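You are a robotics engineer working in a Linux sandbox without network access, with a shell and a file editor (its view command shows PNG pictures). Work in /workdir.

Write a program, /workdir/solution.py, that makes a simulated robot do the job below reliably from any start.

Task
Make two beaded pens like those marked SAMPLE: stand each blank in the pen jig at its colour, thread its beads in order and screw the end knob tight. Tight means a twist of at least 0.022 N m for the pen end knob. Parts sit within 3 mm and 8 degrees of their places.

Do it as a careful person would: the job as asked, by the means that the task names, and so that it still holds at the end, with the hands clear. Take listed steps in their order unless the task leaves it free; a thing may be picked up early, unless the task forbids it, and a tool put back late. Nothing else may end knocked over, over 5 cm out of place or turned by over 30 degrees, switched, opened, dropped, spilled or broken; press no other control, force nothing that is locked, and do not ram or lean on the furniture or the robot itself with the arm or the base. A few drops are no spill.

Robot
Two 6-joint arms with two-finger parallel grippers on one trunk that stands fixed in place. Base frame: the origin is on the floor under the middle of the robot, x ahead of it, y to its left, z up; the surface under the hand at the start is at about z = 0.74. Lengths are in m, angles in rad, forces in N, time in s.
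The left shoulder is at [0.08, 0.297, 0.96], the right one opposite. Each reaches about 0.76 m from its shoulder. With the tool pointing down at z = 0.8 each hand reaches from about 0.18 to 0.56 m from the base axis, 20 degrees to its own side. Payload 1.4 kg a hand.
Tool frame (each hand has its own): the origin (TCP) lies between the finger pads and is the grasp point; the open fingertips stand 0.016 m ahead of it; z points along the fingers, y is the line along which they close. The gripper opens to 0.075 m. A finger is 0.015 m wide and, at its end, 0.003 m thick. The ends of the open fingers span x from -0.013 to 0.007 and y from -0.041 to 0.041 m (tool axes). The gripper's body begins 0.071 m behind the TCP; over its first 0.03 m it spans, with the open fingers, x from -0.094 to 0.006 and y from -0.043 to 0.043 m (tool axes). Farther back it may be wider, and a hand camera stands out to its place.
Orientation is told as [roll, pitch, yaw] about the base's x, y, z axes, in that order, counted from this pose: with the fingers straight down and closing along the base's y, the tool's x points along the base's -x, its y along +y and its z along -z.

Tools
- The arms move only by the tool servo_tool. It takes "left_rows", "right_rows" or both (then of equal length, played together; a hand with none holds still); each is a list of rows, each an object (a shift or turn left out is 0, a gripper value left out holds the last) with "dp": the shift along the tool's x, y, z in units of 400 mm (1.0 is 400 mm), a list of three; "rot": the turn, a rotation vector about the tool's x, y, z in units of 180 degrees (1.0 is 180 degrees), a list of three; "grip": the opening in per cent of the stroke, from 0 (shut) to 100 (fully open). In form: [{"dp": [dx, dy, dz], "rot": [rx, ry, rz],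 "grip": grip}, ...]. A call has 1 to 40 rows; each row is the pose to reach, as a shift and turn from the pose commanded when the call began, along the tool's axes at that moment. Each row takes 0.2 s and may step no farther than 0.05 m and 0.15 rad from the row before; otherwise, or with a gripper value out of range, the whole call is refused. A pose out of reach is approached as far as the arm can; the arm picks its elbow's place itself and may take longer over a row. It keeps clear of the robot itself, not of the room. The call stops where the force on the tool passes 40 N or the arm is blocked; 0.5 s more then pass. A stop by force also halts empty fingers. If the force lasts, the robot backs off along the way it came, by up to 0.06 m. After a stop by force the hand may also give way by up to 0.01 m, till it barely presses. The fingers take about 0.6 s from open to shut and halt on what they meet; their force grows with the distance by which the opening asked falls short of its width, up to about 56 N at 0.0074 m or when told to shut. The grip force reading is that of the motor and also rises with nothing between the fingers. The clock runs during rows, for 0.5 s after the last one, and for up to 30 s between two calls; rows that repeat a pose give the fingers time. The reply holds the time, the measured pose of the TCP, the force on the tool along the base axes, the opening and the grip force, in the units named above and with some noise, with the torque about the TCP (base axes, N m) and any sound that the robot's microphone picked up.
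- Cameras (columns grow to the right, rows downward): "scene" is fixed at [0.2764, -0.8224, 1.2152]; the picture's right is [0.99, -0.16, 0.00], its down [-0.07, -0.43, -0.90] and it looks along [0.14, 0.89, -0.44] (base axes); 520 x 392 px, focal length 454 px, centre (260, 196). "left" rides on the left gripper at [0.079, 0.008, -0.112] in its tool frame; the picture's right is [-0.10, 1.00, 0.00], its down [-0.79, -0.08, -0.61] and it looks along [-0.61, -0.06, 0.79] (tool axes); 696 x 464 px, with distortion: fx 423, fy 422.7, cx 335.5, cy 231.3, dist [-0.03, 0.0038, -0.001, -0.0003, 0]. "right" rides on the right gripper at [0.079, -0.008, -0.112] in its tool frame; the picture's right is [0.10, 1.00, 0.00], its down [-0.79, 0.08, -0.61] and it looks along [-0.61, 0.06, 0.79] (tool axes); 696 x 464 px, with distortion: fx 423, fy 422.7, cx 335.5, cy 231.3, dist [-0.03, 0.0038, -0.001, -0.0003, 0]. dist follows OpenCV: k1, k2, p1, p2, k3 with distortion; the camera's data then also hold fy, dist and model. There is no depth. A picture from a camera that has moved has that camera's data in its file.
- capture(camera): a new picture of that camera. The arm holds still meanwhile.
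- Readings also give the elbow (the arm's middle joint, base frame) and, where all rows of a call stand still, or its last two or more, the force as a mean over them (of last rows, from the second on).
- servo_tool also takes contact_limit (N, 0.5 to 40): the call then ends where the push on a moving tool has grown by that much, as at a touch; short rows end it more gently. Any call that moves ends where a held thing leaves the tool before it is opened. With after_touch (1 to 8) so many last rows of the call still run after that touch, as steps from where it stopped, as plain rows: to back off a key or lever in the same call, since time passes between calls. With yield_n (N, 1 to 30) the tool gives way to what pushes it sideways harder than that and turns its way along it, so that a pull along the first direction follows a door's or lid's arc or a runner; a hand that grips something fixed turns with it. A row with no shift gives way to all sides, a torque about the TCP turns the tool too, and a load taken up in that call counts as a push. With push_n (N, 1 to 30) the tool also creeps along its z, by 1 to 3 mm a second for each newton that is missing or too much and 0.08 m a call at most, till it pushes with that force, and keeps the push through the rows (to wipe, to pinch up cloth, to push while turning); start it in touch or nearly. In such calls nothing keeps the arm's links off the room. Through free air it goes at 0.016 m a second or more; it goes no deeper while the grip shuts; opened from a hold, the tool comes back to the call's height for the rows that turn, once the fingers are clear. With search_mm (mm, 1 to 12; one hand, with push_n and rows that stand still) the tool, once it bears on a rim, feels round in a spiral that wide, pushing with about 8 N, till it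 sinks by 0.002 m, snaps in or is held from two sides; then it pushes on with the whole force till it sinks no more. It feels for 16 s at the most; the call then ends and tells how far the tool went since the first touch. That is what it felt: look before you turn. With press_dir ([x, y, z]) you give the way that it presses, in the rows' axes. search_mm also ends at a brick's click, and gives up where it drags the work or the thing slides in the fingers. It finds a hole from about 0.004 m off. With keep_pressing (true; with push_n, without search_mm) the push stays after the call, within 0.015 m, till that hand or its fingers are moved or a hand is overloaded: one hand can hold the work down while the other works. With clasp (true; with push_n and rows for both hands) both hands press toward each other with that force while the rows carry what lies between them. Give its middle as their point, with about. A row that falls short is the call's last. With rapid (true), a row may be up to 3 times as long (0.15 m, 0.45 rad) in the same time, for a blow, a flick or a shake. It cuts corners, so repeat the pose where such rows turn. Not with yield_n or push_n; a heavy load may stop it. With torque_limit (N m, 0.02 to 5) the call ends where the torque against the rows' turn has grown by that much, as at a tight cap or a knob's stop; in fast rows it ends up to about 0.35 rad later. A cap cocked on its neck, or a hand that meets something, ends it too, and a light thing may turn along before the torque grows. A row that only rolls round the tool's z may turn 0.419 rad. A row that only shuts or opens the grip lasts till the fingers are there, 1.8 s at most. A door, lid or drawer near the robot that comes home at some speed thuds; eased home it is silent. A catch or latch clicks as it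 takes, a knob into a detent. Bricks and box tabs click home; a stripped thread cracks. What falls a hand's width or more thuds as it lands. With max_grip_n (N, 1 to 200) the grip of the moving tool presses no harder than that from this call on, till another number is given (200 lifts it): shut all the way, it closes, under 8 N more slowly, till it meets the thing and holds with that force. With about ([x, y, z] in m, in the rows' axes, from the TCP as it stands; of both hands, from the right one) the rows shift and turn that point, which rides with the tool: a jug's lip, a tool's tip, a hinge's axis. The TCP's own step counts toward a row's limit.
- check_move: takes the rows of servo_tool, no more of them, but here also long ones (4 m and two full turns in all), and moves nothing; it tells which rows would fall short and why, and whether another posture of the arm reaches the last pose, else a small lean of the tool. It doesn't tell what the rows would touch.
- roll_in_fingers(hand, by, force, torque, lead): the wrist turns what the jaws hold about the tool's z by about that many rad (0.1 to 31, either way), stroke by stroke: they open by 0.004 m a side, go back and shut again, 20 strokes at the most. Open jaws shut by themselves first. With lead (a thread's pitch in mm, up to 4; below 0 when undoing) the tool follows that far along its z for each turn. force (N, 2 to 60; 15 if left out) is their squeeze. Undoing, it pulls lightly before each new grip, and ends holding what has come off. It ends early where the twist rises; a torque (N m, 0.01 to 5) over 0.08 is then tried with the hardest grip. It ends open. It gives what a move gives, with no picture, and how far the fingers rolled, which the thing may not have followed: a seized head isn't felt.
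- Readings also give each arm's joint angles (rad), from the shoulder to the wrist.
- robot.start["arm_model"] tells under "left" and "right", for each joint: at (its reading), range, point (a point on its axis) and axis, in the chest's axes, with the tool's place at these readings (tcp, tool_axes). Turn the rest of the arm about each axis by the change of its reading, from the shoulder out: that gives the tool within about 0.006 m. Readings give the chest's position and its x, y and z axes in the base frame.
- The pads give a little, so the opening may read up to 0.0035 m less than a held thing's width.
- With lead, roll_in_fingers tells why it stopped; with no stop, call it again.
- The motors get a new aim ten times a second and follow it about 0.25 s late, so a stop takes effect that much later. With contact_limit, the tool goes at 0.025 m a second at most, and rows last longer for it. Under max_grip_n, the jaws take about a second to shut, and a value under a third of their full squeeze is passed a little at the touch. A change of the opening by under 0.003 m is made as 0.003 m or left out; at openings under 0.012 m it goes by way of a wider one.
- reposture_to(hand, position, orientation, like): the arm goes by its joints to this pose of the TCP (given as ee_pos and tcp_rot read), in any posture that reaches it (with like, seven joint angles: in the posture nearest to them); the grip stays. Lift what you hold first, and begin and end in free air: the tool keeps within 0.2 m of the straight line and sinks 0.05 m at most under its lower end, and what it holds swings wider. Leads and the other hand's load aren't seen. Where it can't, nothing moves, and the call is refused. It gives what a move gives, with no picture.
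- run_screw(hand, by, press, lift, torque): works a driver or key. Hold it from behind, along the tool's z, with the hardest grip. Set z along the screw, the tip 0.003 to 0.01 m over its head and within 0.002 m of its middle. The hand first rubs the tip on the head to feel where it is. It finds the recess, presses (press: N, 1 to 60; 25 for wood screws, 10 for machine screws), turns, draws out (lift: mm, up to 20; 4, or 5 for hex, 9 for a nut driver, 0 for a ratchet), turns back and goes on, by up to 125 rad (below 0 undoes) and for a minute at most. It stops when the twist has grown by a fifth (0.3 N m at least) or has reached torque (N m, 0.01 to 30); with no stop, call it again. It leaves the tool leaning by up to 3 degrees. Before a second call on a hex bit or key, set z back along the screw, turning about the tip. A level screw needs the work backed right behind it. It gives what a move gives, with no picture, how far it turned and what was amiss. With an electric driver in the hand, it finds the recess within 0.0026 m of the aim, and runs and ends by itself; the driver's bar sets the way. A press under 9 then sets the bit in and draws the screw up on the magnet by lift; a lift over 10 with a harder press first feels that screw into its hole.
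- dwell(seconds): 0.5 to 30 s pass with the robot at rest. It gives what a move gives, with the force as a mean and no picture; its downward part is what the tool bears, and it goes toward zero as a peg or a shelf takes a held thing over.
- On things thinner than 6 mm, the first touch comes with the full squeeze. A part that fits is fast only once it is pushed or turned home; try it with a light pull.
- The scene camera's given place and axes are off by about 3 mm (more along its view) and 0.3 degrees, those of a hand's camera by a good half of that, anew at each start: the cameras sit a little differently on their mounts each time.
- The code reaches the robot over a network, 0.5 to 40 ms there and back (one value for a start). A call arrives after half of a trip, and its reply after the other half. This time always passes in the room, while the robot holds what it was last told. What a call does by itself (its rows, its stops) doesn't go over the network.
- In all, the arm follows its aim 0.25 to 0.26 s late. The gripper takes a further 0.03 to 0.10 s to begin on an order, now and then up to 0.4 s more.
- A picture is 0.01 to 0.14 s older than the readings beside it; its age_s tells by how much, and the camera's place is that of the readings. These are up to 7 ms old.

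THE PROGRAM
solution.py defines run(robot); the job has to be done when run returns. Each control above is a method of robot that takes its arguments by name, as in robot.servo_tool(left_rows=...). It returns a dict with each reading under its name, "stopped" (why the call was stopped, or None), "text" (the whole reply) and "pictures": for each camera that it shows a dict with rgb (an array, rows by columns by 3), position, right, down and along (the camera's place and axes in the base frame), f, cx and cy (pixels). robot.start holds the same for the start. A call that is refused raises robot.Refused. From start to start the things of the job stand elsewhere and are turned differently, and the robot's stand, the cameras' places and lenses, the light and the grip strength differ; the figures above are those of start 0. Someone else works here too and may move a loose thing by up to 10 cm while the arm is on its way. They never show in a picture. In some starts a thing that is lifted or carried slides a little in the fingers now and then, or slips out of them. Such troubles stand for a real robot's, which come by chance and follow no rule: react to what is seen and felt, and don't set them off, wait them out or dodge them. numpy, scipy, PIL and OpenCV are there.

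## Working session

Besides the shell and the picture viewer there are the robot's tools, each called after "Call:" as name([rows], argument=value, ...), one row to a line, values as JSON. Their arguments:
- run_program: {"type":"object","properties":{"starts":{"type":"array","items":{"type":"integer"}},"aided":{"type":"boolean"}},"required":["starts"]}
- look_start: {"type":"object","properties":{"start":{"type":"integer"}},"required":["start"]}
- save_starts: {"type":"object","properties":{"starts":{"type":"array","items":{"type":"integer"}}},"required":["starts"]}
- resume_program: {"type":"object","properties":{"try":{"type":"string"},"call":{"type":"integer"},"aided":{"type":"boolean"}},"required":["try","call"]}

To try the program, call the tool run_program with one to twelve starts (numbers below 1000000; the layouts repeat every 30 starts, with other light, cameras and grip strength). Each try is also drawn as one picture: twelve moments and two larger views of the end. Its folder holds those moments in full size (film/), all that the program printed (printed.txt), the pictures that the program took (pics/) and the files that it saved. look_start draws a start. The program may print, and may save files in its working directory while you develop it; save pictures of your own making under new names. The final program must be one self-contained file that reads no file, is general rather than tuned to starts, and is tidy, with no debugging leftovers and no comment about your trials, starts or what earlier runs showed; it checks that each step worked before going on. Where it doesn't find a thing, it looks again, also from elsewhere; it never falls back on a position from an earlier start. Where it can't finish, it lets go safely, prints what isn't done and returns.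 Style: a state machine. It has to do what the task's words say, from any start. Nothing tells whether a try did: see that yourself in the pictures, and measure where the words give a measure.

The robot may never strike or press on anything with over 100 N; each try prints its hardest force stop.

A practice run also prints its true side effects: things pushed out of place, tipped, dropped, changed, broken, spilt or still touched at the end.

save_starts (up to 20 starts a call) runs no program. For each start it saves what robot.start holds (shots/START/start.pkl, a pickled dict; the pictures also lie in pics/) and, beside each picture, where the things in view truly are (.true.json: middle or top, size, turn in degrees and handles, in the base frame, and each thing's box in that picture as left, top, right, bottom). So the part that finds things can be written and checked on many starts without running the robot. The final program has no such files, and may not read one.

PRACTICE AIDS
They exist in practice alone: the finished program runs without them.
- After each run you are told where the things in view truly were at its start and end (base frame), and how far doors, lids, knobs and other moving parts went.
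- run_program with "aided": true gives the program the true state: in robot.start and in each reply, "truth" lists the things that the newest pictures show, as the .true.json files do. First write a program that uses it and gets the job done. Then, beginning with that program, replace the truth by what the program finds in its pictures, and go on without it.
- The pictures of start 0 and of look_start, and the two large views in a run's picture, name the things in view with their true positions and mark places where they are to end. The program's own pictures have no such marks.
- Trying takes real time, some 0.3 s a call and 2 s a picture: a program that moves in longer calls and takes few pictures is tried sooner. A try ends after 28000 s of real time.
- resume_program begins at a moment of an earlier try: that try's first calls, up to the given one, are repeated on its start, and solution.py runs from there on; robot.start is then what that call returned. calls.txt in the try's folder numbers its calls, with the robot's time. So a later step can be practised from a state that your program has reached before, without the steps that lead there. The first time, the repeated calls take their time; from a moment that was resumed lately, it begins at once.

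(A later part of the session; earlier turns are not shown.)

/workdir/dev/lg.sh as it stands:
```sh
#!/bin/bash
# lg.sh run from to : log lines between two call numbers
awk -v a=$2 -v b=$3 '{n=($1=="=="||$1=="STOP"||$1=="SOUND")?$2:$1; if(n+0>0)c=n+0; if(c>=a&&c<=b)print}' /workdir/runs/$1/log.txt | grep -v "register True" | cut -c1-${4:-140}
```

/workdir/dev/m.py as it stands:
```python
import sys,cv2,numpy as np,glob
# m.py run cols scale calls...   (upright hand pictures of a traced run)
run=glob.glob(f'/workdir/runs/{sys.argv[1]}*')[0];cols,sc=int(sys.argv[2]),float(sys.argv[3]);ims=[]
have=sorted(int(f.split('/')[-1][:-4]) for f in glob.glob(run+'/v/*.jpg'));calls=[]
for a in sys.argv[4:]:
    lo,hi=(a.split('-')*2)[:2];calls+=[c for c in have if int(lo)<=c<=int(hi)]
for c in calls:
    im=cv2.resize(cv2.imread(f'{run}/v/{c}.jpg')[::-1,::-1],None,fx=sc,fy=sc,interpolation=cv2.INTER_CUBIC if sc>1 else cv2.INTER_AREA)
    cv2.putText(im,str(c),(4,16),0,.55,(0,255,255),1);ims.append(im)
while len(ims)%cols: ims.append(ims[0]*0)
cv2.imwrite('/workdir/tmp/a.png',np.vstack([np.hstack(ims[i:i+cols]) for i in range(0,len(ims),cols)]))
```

Call:
run_program(starts=[97,61,63,65,78,62,70,76], aided=true)

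```text
start 97: the program ran to its end; ended at 1069 s after 915 calls; force stops 0; side effects: none; picture: runs/039_start97/film.png
truly, at the start (base frame, m): pink pen blank middle [0.67, 0.009, 0.827], turned -107.0 degrees; cream ball bead middle [0.457, -0.248, 0.756], turned -69.0 degrees; gold spacer bead middle [0.463, -0.306, 0.752], turned -110.0 degrees; red book bead middle [0.512, 0.19, 0.759], turned 139.0 degrees; gold spacer bead middle [0.536, -0.206, 0.744], turned 121.0 degrees; pink ball bead middle [0.425, 0.044, 0.748], turned -146.0 degrees; teal pen blank middle [0.688, 0.066, 0.827], turned -107.0 degrees; purple cube bead middle [0.486, 0.156, 0.755], turned -109.0 degrees; yellow daisy bead middle [0.438, -0.369, 0.745], turned -96.0 degrees; white barrel bead middle [0.44, -0.051, 0.75], turned -112.0 degrees; gold spacer bead middle [0.396, -0.222, 0.752], turned -69.0 degrees; green ball bead middle [0.565, -0.02, 0.748], turned 154.0 degrees; pen end knob middle [0.527, 0.231, 0.756], turned -26.0 degrees; pen end knob middle [0.44, 0.171, 0.756], turned -109.0 degrees; blue ball bead middle [0.47, 0.258, 0.756], turned -109.0 degrees; bead board middle [0.47, 0.185, 0.746], turned -109.0 degrees
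truly, at the end (base frame, m): pink pen blank middle [0.499, -0.006, 0.828], turned -101.0 degrees; cream ball bead middle [0.5, -0.007, 0.842], turned -44.0 degrees; gold spacer bead middle [0.462, -0.306, 0.752], turned -110.0 degrees; red book bead middle [0.301, 0.063, 0.751], turned 45.0 degrees; gold spacer bead middle [0.501, -0.008, 0.854], turned 146.0 degrees; pink ball bead middle [0.425, 0.044, 0.748], turned -146.0 degrees; teal pen blank middle [0.498, -0.075, 0.828], turned -124.0 degrees; purple cube bead middle [0.498, -0.075, 0.841], turned -134.0 degrees; yellow daisy bead middle [0.498, -0.074, 0.854], turned -59.0 degrees; white barrel bead middle [0.498, -0.075, 0.869], turned -121.0 degrees; gold spacer bead middle [0.396, -0.222, 0.752], turned -69.0 degrees; green ball bead middle [0.343, 0.0, 0.748], turned 173.0 degrees; pen end knob middle [0.526, 0.231, 0.756], turned -26.0 degrees; pen end knob middle [0.439, 0.172, 0.756], turned -109.0 degrees; orange cube bead middle [0.412, -0.265, 0.755], turned -69.0 degrees; bead board middle [0.426, -0.235, 0.746], turned -69.0 degrees
thread: the red book does not go on the rod
thread: the red book does not go on the rod
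thread: the white barrel is not on its place
inspect: no white barrel is in view
inspect: no white barrel is in view
SUM calls 915 t 1069 real 1224 pens {'pink': 2, 'teal': 2} tight set() setbacks ["76:set_down('teal', 4)", "291:thread('pink', 2)", "420:thread('pink', 2)", "551:set_down('pink', 2)", "694:thread('teal', 2)", "819:inspect('teal', 2)", "915:inspect('teal', 2)"]

start 61: the program ran to its end; ended at 974 s after 785 calls; force stops 0; side effects: none; picture: runs/039_start61/film.png
truly, at the start (base frame, m): pink pen blank middle [0.64, 0.003, 0.827], turned -89.0 degrees; cream ball bead middle [0.47, -0.26, 0.749], turned 15.0 degrees; gold spacer bead middle [0.368, -0.295, 0.752], turned -36.0 degrees; red book bead middle [0.543, 0.109, 0.751], turned 36.0 degrees; gold spacer bead middle [0.604, -0.115, 0.744], turned 174.0 degrees; pink ball bead middle [0.434, -0.049, 0.748], turned -141.0 degrees; teal pen blank middle [0.639, 0.063, 0.827], turned -89.0 degrees; purple cube bead middle [0.446, 0.069, 0.755], turned 180.0 degrees; yellow daisy bead middle [0.534, -0.414, 0.745], turned -87.0 degrees; white barrel bead middle [0.551, -0.202, 0.75], turned -9.0 degrees; gold spacer bead middle [0.355, -0.149, 0.752], turned 22.0 degrees; green ball bead middle [0.508, 0.036, 0.748], turned -17.0 degrees; pen end knob middle [0.546, 0.071, 0.748], turned -146.0 degrees; pen end knob middle [0.389, 0.086, 0.756], turned -82.0 degrees; blue ball bead middle [0.376, 0.178, 0.756], turned -82.0 degrees; bead board middle [0.41, 0.112, 0.746], turned -82.0 degrees
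truly, at the end (base frame, m): pink pen blank middle [0.497, -0.055, 0.828], turned -111.0 degrees; cream ball bead middle [0.497, -0.056, 0.842], turned 147.0 degrees; gold spacer bead middle [0.497, -0.056, 0.854], turned -16.0 degrees; red book bead middle [0.497, -0.056, 0.869], turned 45.0 degrees; gold spacer bead middle [0.496, -0.055, 0.884], turned 126.0 degrees; pink ball bead middle [0.496, -0.055, 0.896], turned 168.0 degrees; teal pen blank middle [0.499, -0.124, 0.828], turned -93.0 degrees; purple cube bead middle [0.5, -0.124, 0.841], turned 105.0 degrees; yellow daisy bead middle [0.5, -0.124, 0.854], turned -57.0 degrees; white barrel bead middle [0.5, -0.124, 0.869], turned 2.0 degrees; gold spacer bead middle [0.5, -0.124, 0.884], turned 10.0 degrees; green ball bead middle [0.5, -0.124, 0.896], turned -36.0 degrees; pen end knob middle [0.5, -0.124, 0.916], turned 111.0 degrees; pen end knob middle [0.496, -0.055, 0.916], turned 164.0 degrees; orange cube bead middle [0.362, -0.231, 0.755], turned -93.0 degrees; letter l block middle [0.453, 0.345, 0.752], turned -94.0 degrees

SUM calls 785 t 973 real 1130 pens {'pink': 6, 'teal': 6} tight {'pink', 'teal'} setbacks []

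start 63: the program ran to its end; ended at 1095 s after 871 calls; force stops 0; side effects: none; picture: runs/039_start63/film.png
truly, at the start (base frame, m): pink pen blank middle [0.666, 0.026, 0.827], turned -75.0 degrees; cream ball bead middle [0.389, -0.317, 0.756], turned -106.0 degrees; gold spacer bead middle [0.53, -0.37, 0.744], turned -114.0 degrees; red book bead middle [0.459, 0.084, 0.759], turned -132.0 degrees; gold spacer bead middle [0.592, -0.18, 0.744], turned -117.0 degrees; pink ball bead middle [0.348, -0.112, 0.748], turned -3.0 degrees; teal pen blank middle [0.65, 0.084, 0.827], turned -75.0 degrees; purple cube bead middle [0.421, 0.068, 0.755], turned 174.0 degrees; yellow daisy bead middle [0.538, -0.423, 0.745], turned -56.0 degrees; white barrel bead middle [0.372, -0.205, 0.758], turned 65.0 degrees; gold spacer bead middle [0.358, -0.249, 0.752], turned 179.0 degrees; green ball bead middle [0.486, -0.036, 0.748], turned -66.0 degrees; pen end knob middle [0.485, 0.134, 0.756], turned 132.0 degrees; pen end knob middle [0.374, 0.062, 0.756], turned 117.0 degrees; blue ball bead middle [0.423, 0.157, 0.756], turned -105.0 degrees; bead board middle [0.429, 0.084, 0.746], turned -105.0 degrees
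truly, at the end (base frame, m): pink pen blank middle [0.497, -0.105, 0.828], turned -84.0 degrees; cream ball bead middle [0.497, -0.105, 0.842], turned -86.0 degrees; gold spacer bead middle [0.497, -0.174, 0.884], turned -88.0 degrees; red book bead middle [0.496, -0.106, 0.869], turned -163.0 degrees; gold spacer bead middle [0.497, -0.105, 0.854], turned -149.0 degrees; pink ball bead middle [0.496, -0.106, 0.896], turned -15.0 degrees; teal pen blank middle [0.498, -0.175, 0.828], turned -86.0 degrees; purple cube bead middle [0.498, -0.174, 0.841], turned 104.0 degrees; yellow daisy bead middle [0.498, -0.174, 0.854], turned -31.0 degrees; white barrel bead middle [0.497, -0.174, 0.869], turned 60.0 degrees; gold spacer bead middle [0.496, -0.106, 0.884], turned -171.0 degrees; green ball bead middle [0.497, -0.173, 0.896], turned -30.0 degrees; pen end knob middle [0.497, -0.174, 0.916], turned -5.0 degrees; pen end knob middle [0.496, -0.106, 0.915], turned -27.0 degrees; orange cube bead middle [0.343, -0.303, 0.755], turned -106.0 degrees; bead board middle [0.372, -0.288, 0.746], turned -106.0 degrees
pick: no free way for the right hand
SUM calls 871 t 1095 real 1246 pens {'pink': 6, 'teal': 6} tight {'pink', 'teal'} setbacks ["588:pick('teal', 4)"]

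start 65: the program ran to its end; ended at 1588 s after 1324 calls; force stops 0; side effects: type quoin1 was pushed out of place; picture: runs/039_start65/film.png
truly, at the start (base frame, m): pink pen blank middle [0.686, 0.018, 0.827], turned -77.0 degrees; cream ball bead middle [0.507, -0.323, 0.756], turned -90.0 degrees; gold spacer bead middle [0.426, -0.446, 0.744], turned 28.0 degrees; red book bead middle [0.498, 0.12, 0.749], turned 137.0 degrees; gold spacer bead middle [0.593, -0.18, 0.744], turned 55.0 degrees; pink ball bead middle [0.393, 0.007, 0.748], turned 147.0 degrees; teal pen blank middle [0.673, 0.077, 0.827], turned -77.0 degrees; purple cube bead middle [0.442, 0.115, 0.755], turned -110.0 degrees; yellow daisy bead middle [0.649, -0.378, 0.745], turned 109.0 degrees; white barrel bead middle [0.341, -0.261, 0.75], turned -56.0 degrees; gold spacer bead middle [0.416, -0.276, 0.744], turned 148.0 degrees; green ball bead middle [0.604, 0.031, 0.748], turned 135.0 degrees; pen end knob middle [0.483, 0.191, 0.756], turned 90.0 degrees; pen end knob middle [0.397, 0.131, 0.756], turned -110.0 degrees; bead board middle [0.427, 0.145, 0.746], turned -110.0 degrees; blue ball bead middle [0.429, 0.218, 0.756], turned -110.0 degrees
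truly, at the end (base frame, m): pink pen blank middle [0.497, -0.055, 0.828], turned -79.0 degrees; cream ball bead middle [0.496, -0.055, 0.842], turned -70.0 degrees; gold spacer bead middle [0.495, -0.055, 0.884], turned 78.0 degrees; red book bead middle [0.495, -0.055, 0.869], turned 100.0 degrees; gold spacer bead middle [0.496, -0.054, 0.854], turned 94.0 degrees; pink ball bead middle [0.495, -0.054, 0.896], turned 134.0 degrees; teal pen blank middle [0.497, -0.125, 0.828], turned -104.0 degrees; purple cube bead middle [0.496, -0.125, 0.841], turned -169.0 degrees; yellow daisy bead middle [0.496, -0.124, 0.854], turned 134.0 degrees; white barrel bead middle [0.496, -0.124, 0.869], turned -52.0 degrees; gold spacer bead middle [0.496, -0.124, 0.884], turned 163.0 degrees; green ball bead middle [0.496, -0.124, 0.896], turned 158.0 degrees; pen end knob middle [0.496, -0.124, 0.916], turned -152.0 degrees; pen end knob middle [0.495, -0.054, 0.915], turned 101.0 degrees; orange cube bead middle [0.458, -0.323, 0.755], turned -90.0 degrees; letter l block middle [0.453, 0.345, 0.752], turned -94.0 degrees
thread: the gold spacer does not go on the rod
thread: the gold spacer does not go on the rod
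pick: the gold spacer is no longer where it was
SUM calls 1324 t 1588 real 1908 pens {'pink': 6, 'teal': 6} tight {'pink', 'teal'} setbacks ["540:thread('teal', 3)", "684:thread('teal', 3)", "851:set_down('teal', 3)", "868:pick('teal', 3)", "1233:set_down('teal', 5)"]

start 78: the program ran to its end; ended at 1562 s after 1228 calls; force stops 0; side effects: none; picture: runs/039_start78/film.png
truly, at the start (base frame, m): pink pen blank middle [0.624, 0.057, 0.827], turned -124.0 degrees; cream ball bead middle [0.487, -0.341, 0.756], turned 23.0 degrees; gold spacer bead middle [0.446, -0.365, 0.752], turned -90.0 degrees; red book bead middle [0.459, 0.18, 0.759], turned -98.0 degrees; gold spacer bead middle [0.483, -0.169, 0.747], turned -131.0 degrees; pink ball bead middle [0.356, -0.001, 0.748], turned -103.0 degrees; teal pen blank middle [0.658, 0.107, 0.827], turned -124.0 degrees; purple cube bead middle [0.452, 0.134, 0.755], turned -98.0 degrees; yellow daisy bead middle [0.56, -0.349, 0.745], turned 147.0 degrees; white barrel bead middle [0.46, -0.145, 0.747], turned 156.0 degrees; gold spacer bead middle [0.269, -0.221, 0.744], turned 137.0 degrees; green ball bead middle [0.425, -0.073, 0.748], turned 96.0 degrees; pen end knob middle [0.545, 0.122, 0.748], turned -169.0 degrees; pen end knob middle [0.403, 0.151, 0.756], turned 167.0 degrees; bead board middle [0.432, 0.16, 0.746], turned -98.0 degrees; blue ball bead middle [0.418, 0.232, 0.756], turned -98.0 degrees
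truly, at the end (base frame, m): pink pen blank middle [0.497, -0.056, 0.828], turned -120.0 degrees; cream ball bead middle [0.496, -0.056, 0.842], turned 40.0 degrees; purple cube bead middle [0.499, -0.124, 0.841], turned -154.0 degrees; yellow daisy bead middle [0.499, -0.124, 0.854], turned -180.0 degrees; white barrel bead middle [0.499, -0.125, 0.869], turned -180.0 degrees; gold spacer bead middle [0.5, -0.125, 0.884], turned 100.0 degrees; pen end knob middle [0.334, -0.273, 0.747], turned -139.0 degrees; orange cube bead middle [0.446, -0.318, 0.755], turned -90.0 degrees; bead board middle [0.47, -0.295, 0.746], turned -90.0 degrees; blue ball bead middle [0.417, 0.231, 0.756], turned -98.0 degrees; letter l block middle [0.453, 0.345, 0.752], turned -94.0 degrees; letter f block middle [0.453, 0.285, 0.752], turned -95.0 degrees; letter r block middle [0.453, 0.405, 0.752], turned -85.0 degrees; bead board middle [0.431, 0.159, 0.746], turned -98.0 degrees; letter e block middle [0.52, 0.345, 0.752], turned -90.0 degrees; letter e block middle [0.52, 0.285, 0.752], turned -89.0 degrees
inspect: the cream ball is no longer where it was
tighten: the fingers did not close on the knob of the teal pen
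tighten: the fingers did not close on the knob of the teal pen
pick: the fingers did not close on the end knob as expected
pick: the fingers did not close on the end knob as expected
SUM calls 1228 t 1562 real 1662 pens {'pink': 6, 'teal': 5} tight {'pink'} setbacks ["133:inspect('pink', 0)", "325:set_down('teal', 2)", "562:set_down('pink', 1)", "954:tighten('teal', 6)", "1027:tighten('teal', 6)", "1125:pick('teal', 5)", "1218:pick('teal', 5)"]

start 62: the program ran to its end; ended at 1017 s after 814 calls; force stops 0; side effects: none; picture: runs/039_start62/film.png
truly, at the start (base frame, m): pink pen blank middle [0.625, 0.035, 0.827], turned -98.0 degrees; cream ball bead middle [0.554, -0.321, 0.748], turned 37.0 degrees; gold spacer bead middle [0.435, -0.388, 0.752], turned 98.0 degrees; red book bead middle [0.491, 0.168, 0.759], turned -96.0 degrees; gold spacer bead middle [0.539, -0.193, 0.744], turned -177.0 degrees; pink ball bead middle [0.415, -0.002, 0.748], turned -96.0 degrees; teal pen blank middle [0.633, 0.094, 0.827], turned -98.0 degrees; purple cube bead middle [0.515, 0.106, 0.752], turned 38.0 degrees; yellow daisy bead middle [0.495, -0.497, 0.745], turned 49.0 degrees; white barrel bead middle [0.365, -0.292, 0.758], turned 70.0 degrees; gold spacer bead middle [0.368, -0.339, 0.752], turned -131.0 degrees; green ball bead middle [0.48, 0.076, 0.756], turned -96.0 degrees; pen end knob middle [0.496, 0.213, 0.756], turned -96.0 degrees; pen end knob middle [0.438, 0.127, 0.756], turned -96.0 degrees; letter r block middle [0.453, 0.405, 0.752], turned -85.0 degrees; letter l block middle [0.453, 0.345, 0.752], turned -94.0 degrees
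truly, at the end (base frame, m): pink pen blank middle [0.497, -0.055, 0.828], turned -103.0 degrees; cream ball bead middle [0.496, -0.055, 0.842], turned 66.0 degrees; gold spacer bead middle [0.496, -0.055, 0.854], turned 132.0 degrees; red book bead middle [0.495, -0.055, 0.869], turned -137.0 degrees; gold spacer bead middle [0.496, -0.055, 0.884], turned -167.0 degrees; pink ball bead middle [0.495, -0.055, 0.896], turned -112.0 degrees; teal pen blank middle [0.497, -0.125, 0.828], turned -103.0 degrees; purple cube bead middle [0.497, -0.124, 0.842], turned 10.0 degrees; yellow daisy bead middle [0.496, -0.124, 0.854], turned 90.0 degrees; white barrel bead middle [0.496, -0.124, 0.869], turned 89.0 degrees; gold spacer bead middle [0.496, -0.124, 0.884], turned -149.0 degrees; green ball bead middle [0.496, -0.124, 0.896], turned -127.0 degrees; pen end knob middle [0.495, -0.124, 0.916], turned 158.0 degrees; pen end knob middle [0.495, -0.054, 0.915], turned 127.0 degrees; orange cube bead middle [0.399, -0.361, 0.755], turned -52.0 degrees; bead board middle [0.404, -0.328, 0.746], turned -52.0 degrees

SUM calls 814 t 1017 real 1163 pens {'pink': 6, 'teal': 6} tight {'pink', 'teal'} setbacks []

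start 70: the program ran to its end; ended at 977 s after 777 calls; force stops 0; side effects: none; picture: runs/039_start70/film.png
truly, at the start (base frame, m): pink pen blank middle [0.685, 0.02, 0.827], turned -70.0 degrees; cream ball bead middle [0.413, -0.306, 0.756], turned -102.0 degrees; gold spacer bead middle [0.367, -0.332, 0.752], turned -142.0 degrees; red book bead middle [0.573, 0.076, 0.751], turned -27.0 degrees; gold spacer bead middle [0.547, -0.208, 0.744], turned -65.0 degrees; pink ball bead middle [0.403, 0.014, 0.748], turned 74.0 degrees; teal pen blank middle [0.665, 0.077, 0.827], turned -70.0 degrees; purple cube bead middle [0.44, 0.159, 0.755], turned -104.0 degrees; yellow daisy bead middle [0.53, -0.417, 0.745], turned -105.0 degrees; white barrel bead middle [0.386, -0.206, 0.758], turned -102.0 degrees; gold spacer bead middle [0.391, -0.262, 0.752], turned 43.0 degrees; green ball bead middle [0.496, 0.089, 0.748], turned 5.0 degrees; pen end knob middle [0.488, 0.222, 0.747], turned 77.0 degrees; pen end knob middle [0.393, 0.171, 0.756], turned -104.0 degrees; bead board middle [0.422, 0.187, 0.746], turned -104.0 degrees; blue ball bead middle [0.415, 0.26, 0.756], turned -104.0 degrees
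truly, at the end (base frame, m): pink pen blank middle [0.497, -0.006, 0.828], turned -78.0 degrees; cream ball bead middle [0.497, -0.007, 0.842], turned -90.0 degrees; gold spacer bead middle [0.496, -0.008, 0.884], turned -111.0 degrees; red book bead middle [0.496, -0.007, 0.869], turned -45.0 degrees; gold spacer bead middle [0.496, -0.007, 0.854], turned -63.0 degrees; pink ball bead middle [0.496, -0.008, 0.896], turned 82.0 degrees; teal pen blank middle [0.497, -0.075, 0.828], turned -108.0 degrees; purple cube bead middle [0.497, -0.075, 0.841], turned -124.0 degrees; yellow daisy bead middle [0.497, -0.076, 0.854], turned -72.0 degrees; white barrel bead middle [0.497, -0.076, 0.869], turned -97.0 degrees; gold spacer bead middle [0.496, -0.076, 0.884], turned 60.0 degrees; green ball bead middle [0.496, -0.077, 0.896], turned -6.0 degrees; pen end knob middle [0.494, -0.008, 0.915], turned -29.0 degrees; pen end knob middle [0.496, -0.076, 0.916], turned 152.0 degrees; orange cube bead middle [0.366, -0.296, 0.755], turned -102.0 degrees; bead board middle [0.395, -0.279, 0.746], turned -102.0 degrees

SUM calls 777 t 976 real 1135 pens {'pink': 6, 'teal': 6} tight {'teal', 'pink'} setbacks []

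start 76: the program ran to its end; ended at 1647 s after 1341 calls; force stops 0; side effects: none; picture: runs/039_start76/film.png
truly, at the start (base frame, m): pink pen blank middle [0.666, 0.033, 0.827], turned -105.0 degrees; cream ball bead middle [0.382, -0.249, 0.756], turned -54.0 degrees; gold spacer bead middle [0.37, -0.314, 0.752], turned -54.0 degrees; red book bead middle [0.442, 0.214, 0.759], turned -89.0 degrees; gold spacer bead middle [0.547, -0.161, 0.744], turned -66.0 degrees; pink ball bead middle [0.387, 0.0, 0.748], turned -48.0 degrees; teal pen blank middle [0.681, 0.091, 0.827], turned -105.0 degrees; purple cube bead middle [0.598, 0.059, 0.747], turned 178.0 degrees; yellow daisy bead middle [0.4, -0.384, 0.745], turned 12.0 degrees; white barrel bead middle [0.576, -0.082, 0.75], turned 43.0 degrees; gold spacer bead middle [0.288, -0.25, 0.748], turned 146.0 degrees; green ball bead middle [0.56, 0.018, 0.748], turned 84.0 degrees; pen end knob middle [0.458, 0.265, 0.756], turned -88.0 degrees; pen end knob middle [0.395, 0.142, 0.756], turned -5.0 degrees; blue ball bead middle [0.41, 0.263, 0.756], turned -88.0 degrees; bead board middle [0.437, 0.195, 0.746], turned -88.0 degrees
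truly, at the end (base frame, m): pink pen blank middle [0.497, -0.004, 0.828], turned -123.0 degrees; cream ball bead middle [0.497, -0.003, 0.842], turned -42.0 degrees; red book bead middle [0.496, -0.003, 0.869], turned -138.0 degrees; gold spacer bead middle [0.496, -0.003, 0.854], turned -67.0 degrees; pink ball bead middle [0.496, -0.002, 0.896], turned -66.0 degrees; teal pen blank middle [0.497, -0.076, 0.828], turned -113.0 degrees; yellow daisy bead middle [0.496, -0.077, 0.854], turned 13.0 degrees; green ball bead middle [0.496, -0.077, 0.896], turned 121.0 degrees; pen end knob middle [0.496, -0.077, 0.916], turned 159.0 degrees; pen end knob middle [0.67, -0.003, 0.747], turned 74.0 degrees; pen blank holder middle [0.67, 0.066, 0.76], turned -103.0 degrees; blue ball bead middle [0.41, 0.263, 0.756], turned -87.0 degrees; letter f block middle [0.453, 0.335, 0.752], turned -95.0 degrees; letter l block middle [0.453, 0.395, 0.752], turned -94.0 degrees; bead board middle [0.437, 0.195, 0.746], turned -87.0 degrees; letter e block middle [0.52, 0.335, 0.752], turned -89.0 degrees
pick: no free way for the left hand
tighten: the fingers did not close on the knob of the pink pen
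tighten: the fingers did not close on the knob of the pink pen
pick: the fingers cannot get at the end knob
pick: the fingers did not close on the end knob as expected
SUM calls 1341 t 1646 real 1877 pens {'pink': 5, 'teal': 6} tight {'teal'} setbacks ["562:pick('teal', 3)", "776:start_knob('pink', 5)", "985:tighten('pink', 6)", "1151:tighten('pink', 6)", "1250:pick('pink', 5)", "1322:pick('pink', 5)"]
```

```bash
cd /workdir; sh dev/lg.sh 039_start97 280 345 125 | grep -v "follow_loose\|locate"; sh dev/lg.sh 039_start97 700 745 125
```

```text
== 280 pick ('pink', 2) t363 real482
   grasp left -41/25 g14 z4>-35/25
   284 settle n1 miss[ 1.3 -1.1  2.6]
   287 settle n2 miss[-0.5 -0.2 -0.2]
   289 grip 11.5 F20.3 z761.0
   291 follow_held n1 q1.78 seen0.50 loc[ 2.8  0.  12.1] tilt0.7 e[ 1.5 -1.4  0. ] T1
== 291 thread ('pink', 2) t376 real492
   297 settle n1 miss[ 0.9  1.  -4.3]
   299 follow_held n2 q1.60 seen0.50 loc[ 2.6  0.1 12.1] tilt0.6 e[3.7 0.2 0.7] T1
   299 find_tip q1.61 d[ 0.1  3.7 -1.2] at[498.9  -3.1 908.8] foot[ 0.7 -2.7  9.9]
   303 settle n4 miss[-0.6 -0.1 -0.4]
   305 follow_held n2 q1.45 seen0.55 loc[ 3.9  0.2 13.2] tilt0.2 e[ 2.7 -0.6  0.4] T1
   305 find_tip q1.49 d[-1.9 -0.  -2.8] at[497.1  -3.1 906. ] foot[0.9 0.4 4.4]
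   308 settle n3 miss[ 0.2  0.  -0.1]
   310 follow_held n2 q1.52 seen0.53 loc[ 3.7  0.1 13.1] tilt0.2 e[ 2.3 -1.1  0.4] T1
   310 find_tip q1.52 d[ 0.6 -0.9 -0.8] at[497.7  -4.  905.2] foot[-0.4  0.9  4.3]
   316 settle n6 miss[-0.   0.7  0.1]
   318 follow_held n2 q1.46 seen0.53 loc[ 3.4  0.1 12.9] tilt0.2 e[ 2.8 -0.4  0. ] T1
   318 find_tip q1.42 d[ 2.2 -1.2 -0.4] at[499.8  -5.1 904.8] foot[-2.1  1.8  4.4]
   321 follow_held n2 q1.29 seen0.51 loc[ 3.3  0.2 12.9] tilt1.2 e[ 1.8 -1.7 -0.7] T2
   321 find_tip q1.36 d[ 1.9 -2.3  0. ] at[501.8  -7.4 904.8] foot[-1.8  1.6  3.6]
   323 settle n1 miss[-1.   0.8 -1. ]
   325 follow_held n2 q1.51 seen0.51 loc[ 3.2  0.1 13.1] tilt0.5 e[ 2.7 -1.3 -0.3] T1
   325 find_tip q1.60 d[ 1.1 -0.6 -2.3] at[501.   -5.7 907.7] foot[-2.2  1.3  8.9]
   333 settle n8 miss[-1.4  0.  -1.8]
   335 follow_held n2 q1.55 seen0.51 loc[ 3.2  0.1 13.1] tilt0.5 e[ 2.5 -1.6 -0.7] T1
   335 find_tip q1.37 d[ 0.1 -2.2 -1.2] at[501.   -7.9 906.5] foot[-1.6  2.4  2.9]
   339 settle n4 miss[ 0.5  0.  -0.5]
   341 follow_held n2 q1.52 seen0.50 loc[ 3.1  0.  13. ] tilt0.4 e[ 2.7 -2.   0.6] T2
   341 find_tip q1.35 d[ 0.3 -0.2 -1.8] at[501.3  -8.2 904.7] foot[0.4 0.2 5. ]
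   344 follow_held n2 q1.33 seen0.52 loc[ 3.   0.1 13.1] tilt1.4 e[ 2.8 -1.7 -1. ] T3
   344 find_tip q1.30 d[ 1.2 -1.   0. ] at[502.6  -9.1 904.7] foot[0.5 0.2 3.4]
   700 settle n1 miss[-0.6  0.5 -1.1]
   702 follow_held n2 q1.43 seen0.51 loc[1.5 0.1 9.3] tilt0.1 e[ 2.6 -0.4  0.1] T0
   702 find_tip q1.74 d[ 2.2  0.8 -1.5] at[501.2 -76.5 908.5] foot[-3.   0.4 13.3]
   706 settle n4 miss[0.3 0.1 0.8]
   708 follow_held n2 q1.34 seen0.51 loc[1.7 0.1 9. ] tilt0.1 e[ 1.6 -0.3  0.3] T0
   708 find_tip q1.65 d[-1.   0.6 -0.1] at[500.3 -75.9 908.4] foot[ 1.1 -0.2  4.5]
   713 settle n5 miss[ 0.2 -0.3 -0.1]
   715 follow_held n2 q1.30 seen0.49 loc[1.8 0.1 8.9] tilt0.1 e[ 1.3 -0.3  0.4] T0
   715 find_tip q1.56 d[-0.3 -0.5 -0.9] at[499.9 -76.4 907.5] foot[0.3 0.2 4.4]
   718 follow_held n2 q0.98 seen0.48 loc[1.3 0.2 8.6] tilt0.3 e[ 1.7 -0.7  0.5] T0
   718 find_tip q1.69 d[-0.4  0.3  0. ] at[499.5 -76.  907.5] foot[ 0.2  0.4 -8.5]
   723 shows_part teal 2 False
   734 shows_part teal 2 False
   734 shows_part teal 1 True
thread: the white barrel is not on its place
== 734 recover ('teal', 2) t846 real1021
   743 shows_part teal 1 True
== 743 survey ('teal', 2) t855 real1028
```

```bash
cd /workdir; rm -f tmp/a.png; python dev/ov.py 6 find_tip 039_start97:299-344; cp tmp/a.png tmp/b.png; python dev/m.py 039_start97 5 0.52 722-734; python - <<'EOF'
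import cv2,numpy as np
a,b=cv2.imread('/workdir/tmp/a.png'),cv2.imread('/workdir/tmp/b.png')
w=max(a.shape[1],b.shape[1]);pad=lambda i:np.pad(i,((0,0),(0,w-i.shape[1]),(0,0)))
cv2.imwrite('/workdir/tmp/a.png',np.vstack([pad(b),pad(a)]))
EOF
sh dev/lg.sh 039_start97 200 280 125 | grep "==\|tip"
```

```text
== 202 thread ('pink', 0) t275 real396
   210 find_tip q1.33 d[ 0.7  0.5 -2.3] at[499.5  -6.3 907.7] foot[-1.4 -1.1 18.5]
   215 find_tip q1.47 d[-0.5  0.4 -0.8] at[499.   -5.9 906.9] foot[ 0.8 -0.7  4. ]
   224 find_tip q1.62 d[-0.4  0.  -1.3] at[498.6  -5.9 905.6] foot[ 0.7 -0.4  3.9]
   227 find_tip q1.69 d[0.3 0.2 0. ] at[498.9  -5.7 905.6] foot[-0.3 -0.9 -7.1]
== 232 inspect ('pink', 1) t306 real430
== 240 pick ('pink', 1) t318 real441
== 252 thread ('pink', 1) t333 real452
   260 find_tip q1.03 d[ 0.1 -0.2 -1.9] at[499.   -7.  908.1] foot[ 0.1  0.1 15.8]
   264 find_tip q0.82 d[-0.3  0.9 -1.5] at[498.7  -6.1 906.6] foot[ 0.3 -0.7  5.8]
   267 find_tip q1.20 d[0.4 0.  0. ] at[499.2  -6.1 906.6] foot[ 0.5 -0.5 -4.5]
== 272 inspect ('pink', 2) t352 real475
== 280 pick ('pink', 2) t363 real482
```

View /workdir/tmp/a.png

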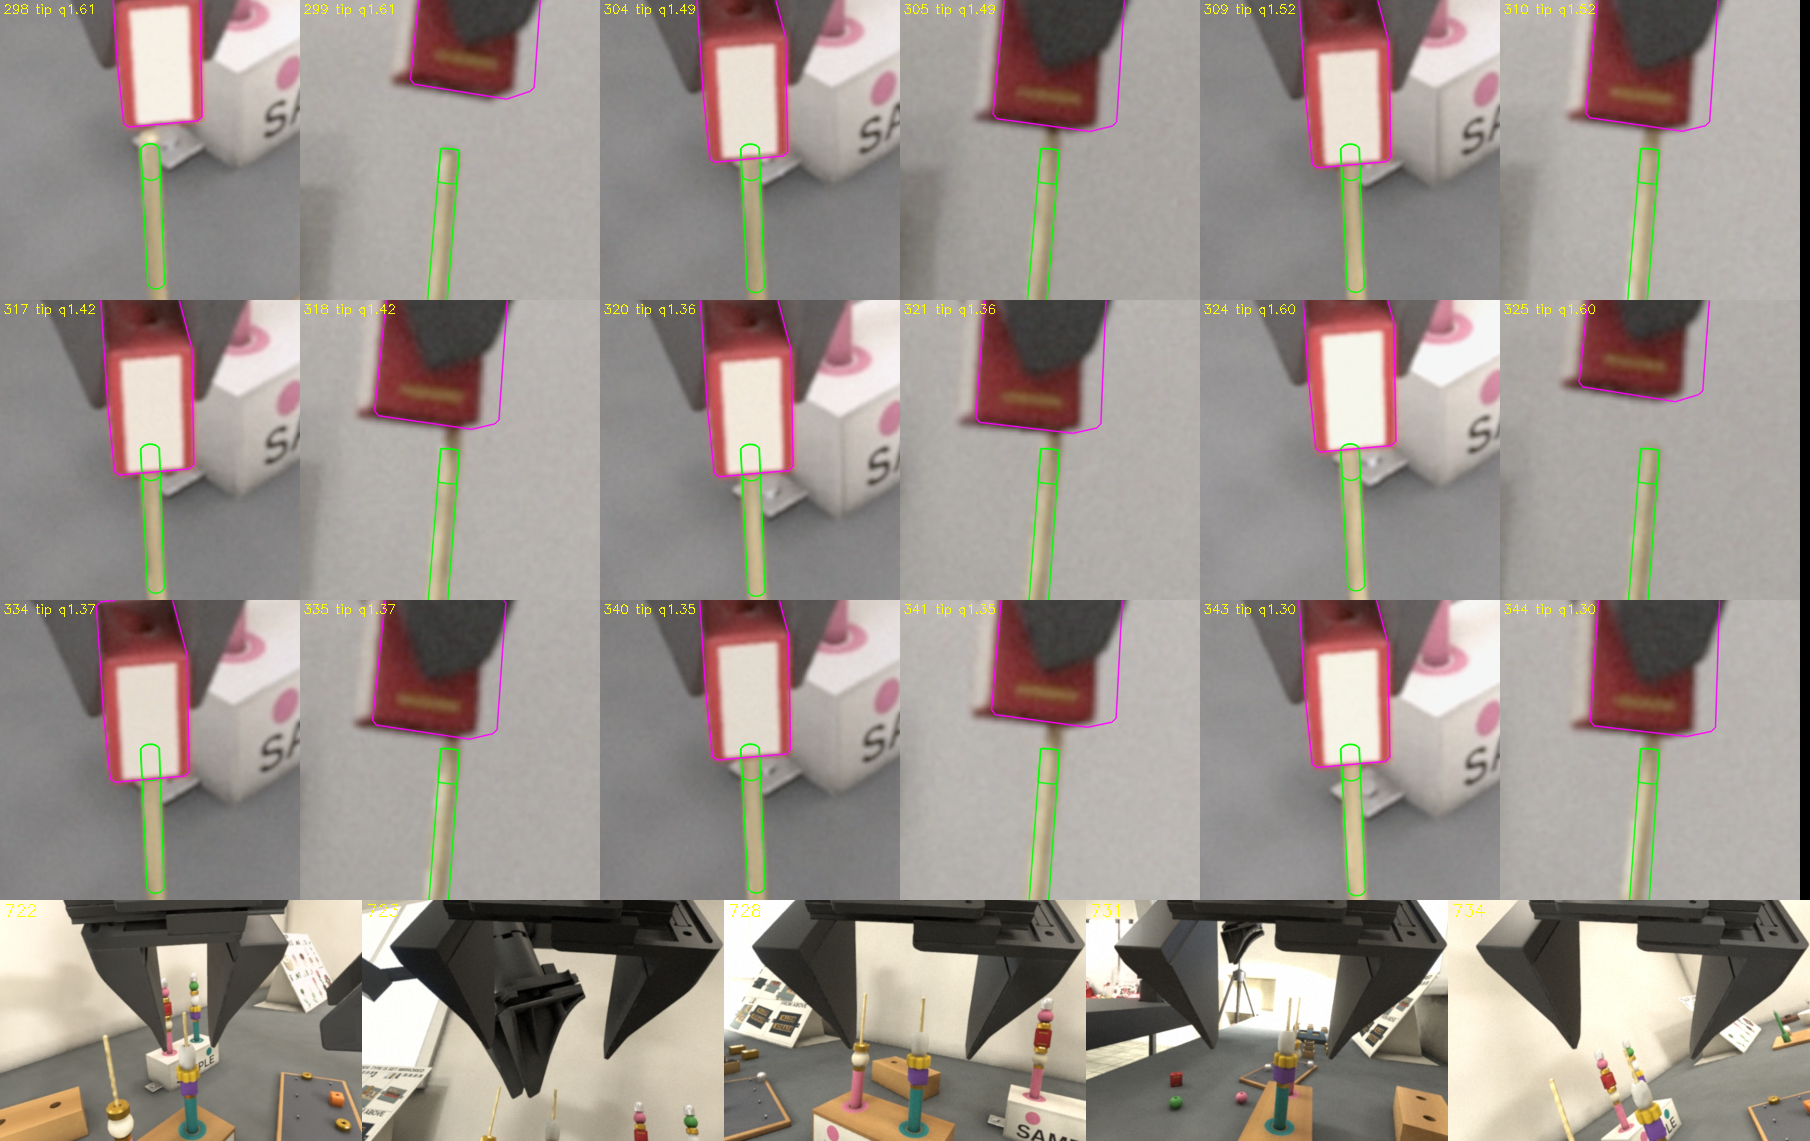

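```bash
cd /workdir; sh dev/lg.sh 039_start78 920 975 135 | grep -v "follow_loose\|locate"; awk '$1>=940 && $1<=972' runs/039_start78/moves.txt | cut -c1-100,135-200 | head -24; sh dev/lg.sh 039_start76 776 850 135 | grep "marks\|==\|^[a-z]\|TEXT"; sh dev/lg.sh 039_start76 930 1010 135 | grep "marks\|==\|^[a-z]\|TEXT\|tip\|grip"
```

```text
   921 follow_held n2 q0.60 seen0.85 loc[ 9.9 -0.2 12.8] tilt0.0 e[ 2.3 -5.7 -7.1] T1
   921 find_tip q0.27 d[ 0.5 -1.9 -7.7] at[ 487.7 -133.4  902.3] foot[ 1.7  2.9 11.8]
   926 follow_held n2 q0.60 seen0.85 loc[ 9.5 -0.3 12.7] tilt0.0 e[ 2.5 -5.4 -6.9] T1
   926 find_tip q1.06 d[ 0.6  1.4 -6.6] at[ 487.8 -130.   903.4] foot[ 1.8 -0.2 11. ]
   932 settle n6 miss[-0.   0.1  1. ]
   934 follow_held n2 q0.62 seen0.90 loc[ 9.5  1.  12.7] tilt0.1 e[ 1.4 -5.9 -6.5] T1
   934 find_tip q0.89 d[-0.3 -0.2 -0.9] at[ 487.5 -130.3  902.5] foot[-1.1  0.5  7.4]
   938 settle n4 miss[-0.3  0.5  0.6]
   940 follow_held n2 q0.62 seen0.90 loc[ 9.6  1.2 12.8] tilt0.1 e[ 1.  -4.8 -6.8] T2
   940 find_tip q1.05 d[0.  0.6 0.2] at[ 487.5 -129.6  902.7] foot[-0.5 -0.   5.8]
   943 follow_held n2 q0.61 seen0.88 loc[ 9.9  1.2 13.1] tilt0.1 e[ 0.6 -5.8 -7.2] T2
   943 find_tip q0.09 d[-0.5 -0.9  0. ] at[ 487.  -130.6  902.7] foot[ 0.6  1.  -4.7]
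   947 find_marks green ball q0.02 seen0.77 d[-1.5  2.1 -0.2] at[ 486.  -127.5  885.6] foot[ 0.9 -3.3  8.8]
   951 find_marks green ball q0.02 seen0.82 d[ 1.1 -0.5  2. ] at[ 485.9 -128.4  891.6] foot[-0.2 -2.8 11. ]
   SOUND 953 heard: thud
== 954 tighten ('teal', 6) t1233 real1345
   959 find_marks teal blank q1.10 seen1.00 d[-0.2 -1.2  0. ] at[ 496.5 -125.7  795. ]
   963 settle n3 miss[ 0.7 -0.4 -0.5]
   964 grip 10.8 F21.4 z802.6
   972 find_marks green ball q0.66 seen0.87 d[ 1.3 -2.   0.5] at[ 498.  -126.5  915.5]
   974 find_marks green ball q0.75 seen1.00 d[ 5.9  0.6 -1. ] at[ 502.6 -123.9  914. ]
tighten: the fingers did not close on the knob of the teal pen
941 r 6 t1217.1 grip [ 489.1 -126.1  914.6] lag [0.5 0.6 2.9] dq [0.0, -0.15, -0.38, 0.41, -0.1, -0.
945 l 20 t1222.4 grip [295.3 326.9 996.2] lag [ 1.2 -2.3  3.2] dq [0.8, -0.03, -0.67, 0.35, 0.64, 0.
946 r 8 t1224.5 grip [ 490.8 -130.4  911. ] lag [ 0.3 -1.3 -0.6] dq [-0.36, 0.12, -0.05, 0.09, -0.81 
948 r 3 t1225.8 grip [ 489.4 -130.6  911.3] lag [-0.9 -1.5 -4.3] dq [-0.21, 0.26, 0.57, -0.53, -0.5, 
949 r 3 t1226.9 grip [ 490.4 -130.2  915.7] lag [ 0.2 -1.1 -3.7] dq [-0.15, 0.37, 0.38, -0.56, -0.348] 
950 r 3 t1228.0 grip [ 489.6 -130.6  919.1] lag [-0.5 -1.5 -4.2] dq [-0.14, 0.32, 0.46, -0.46, -0.27.4] 
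952 r 6 t1229.9 grip [ 490.5 -130.3  913.9] lag [ 0.2 -1.3  2.4] dq [-0.22, -0.39, 0.05, 0.1, -0.28,
953 r 1 t1230.8 grip [ 490.7 -129.8  913.8] lag [ 0.4 -0.8  2.3] dq [-0.26, -0.33, 0.06, -0.03, -0.41] 
954 r 7 t1232.8 grip [ 489.6 -130.4  942.4] lag [-0.6 -1.3 -4.1] dq [-0.18, 0.14, 0.72, -0.71, -0.36.2] 
956 r 10 t1236.4 grip [ 295.7 -330.7  992.1] lag [ 0.6 -2.   0.1] dq [-0.63, -0.06, 0.04, -0.21, -0..0] 
958 l 21 t1241.4 grip [ 453.4 -116.   818.9] lag [-0.4  1.5  4.4] dq [0.16, -0.75, 0.41, 0.21, 0.38,
960 l 7 t1243.4 grip [ 493.  -127.3  817.5] lag [-0.1 -2.2  5. ] dq [0.13, -0.3, -0.18, -0.15, 0.47, 
961 l 4 t1244.7 grip [ 493.2 -125.7  808.3] lag [ 0.1 -0.7  3.8] dq [0.01, -0.34, -0.08, 0.14, 0.37, 
962 l 4 t1246.1 grip [ 493.1 -126.6  807.9] lag [ 0.8 -1.4  6.5] dq [-0.06, -0.64, -0.13, 0.28, 0.12] 
963 l 4 t1247.4 grip [ 493.8 -125.5  804. ] lag [ 2.1 -0.9  5.3] dq [-0.23, -0.41, -0.2, -0.03, -0.01] 
964 l 1 t1249.5 grip [ 493.8 -125.4  802.6] lag [ 2.2 -0.8  4. ] dq [-0.19, -0.22, -0.6, 0.65, 0.06, {'max_grip_n': 22}
966 r 11 t1252.4 grip [ 496.8 -128.9  946.2] lag [ 0.2 -4.4  1.2] dq [-0.45, -0.56, 0.62, -0.26, -0.-1.5] 
971 r 8 t1254.6 grip [ 496.6 -126.4  934.5] lag [-0.  -2.  -0.5] dq [-0.17, 0.04, -0.04, 0.24, -0.17] 
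== 776 start_knob ('pink', 5) t962 real1016
   821 find_marks pink ball q1.33 seen0.88 d[-3.7 11.7  2.3] at[503.5  -3.1 894.4] foot[  5.3 -12.1   6.9]
   825 find_marks pink ball q1.62 seen1.00 d[-0.7 -1.3 -3. ] at[502.5  -3.5 895.3] foot[  6.  -10.8  13.8]
== 826 start_knob ('pink', 5) t1017 real1083
   930 find_tip q0.12 d[-0.1  1.1  0. ] at[494.3 -26.8 917.6] foot[ 0.6  3.7 -0.6]
   934 find_tip q0.02 d[ 1.1 -3.6 -4.1] at[495.5 -31.6 905.9] foot[ 0.8  2.5 24.2]
   939 find_tip q0.01 d[ 3.  -6.3 -5.8] at[497.4 -34.2 904.2] foot[-1.2  5.5 24.7]
   949 find_tip q0.01 d[ 1.  -2.9 -4.3] at[495.4 -30.8 905.7] foot[ 0.8  2.  23.6]
   956 find_tip q0.01 d[-0.5 -1.9 -5.2] at[494.9 -32.8 900.5] foot[-0.   0.6 11.2]
   963 find_tip q0.01 d[ 2.1 -0.6 -0.9] at[497.  -33.3 899.6] foot[-2.9 -1.3  7. ]
   971 find_tip q0.01 d[ 0.6 -0.6 -0.8] at[497.7 -33.9 898.8] foot[-0.1 -1.4  4.7]
   974 find_tip q0.00 d[-0.3 -0.2  0. ] at[497.4 -34.1 898.8] foot[ 2.  -0.3 -1.8]
   978 find_marks pink ball q0.09 seen0.68 d[ 0.7 -0.   1.2] at[499.9 -34.4 886.1] foot[3.  0.7 5.2]
   982 find_marks pink ball q0.07 seen0.80 d[0.4 0.5 0.8] at[498.9 -34.  892.6] foot[ 2.6  0.2 10. ]
== 985 tighten ('pink', 6) t1172 real1376
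   990 find_marks pink blank q1.39 seen1.00 d[1.1 1.5 0. ] at[500.2  -4.3 795. ]
   993 grip 11.0 F22.1 z805.8
   1001 find_marks pink ball q0.60 seen0.80 d[-0.1  0.3 -0.1] at[499.1  -5.5 914.7]
   1003 find_marks pink ball q0.86 seen0.44 d[ 1.5 -0.4 -1.1] at[500.6  -6.2 913.7]
tighten: the fingers did not close on the knob of the pink pen
== 1006 recover ('pink', 6) t1202 real1417
== 1009 survey ('pink', 6) t1206 real1420
```

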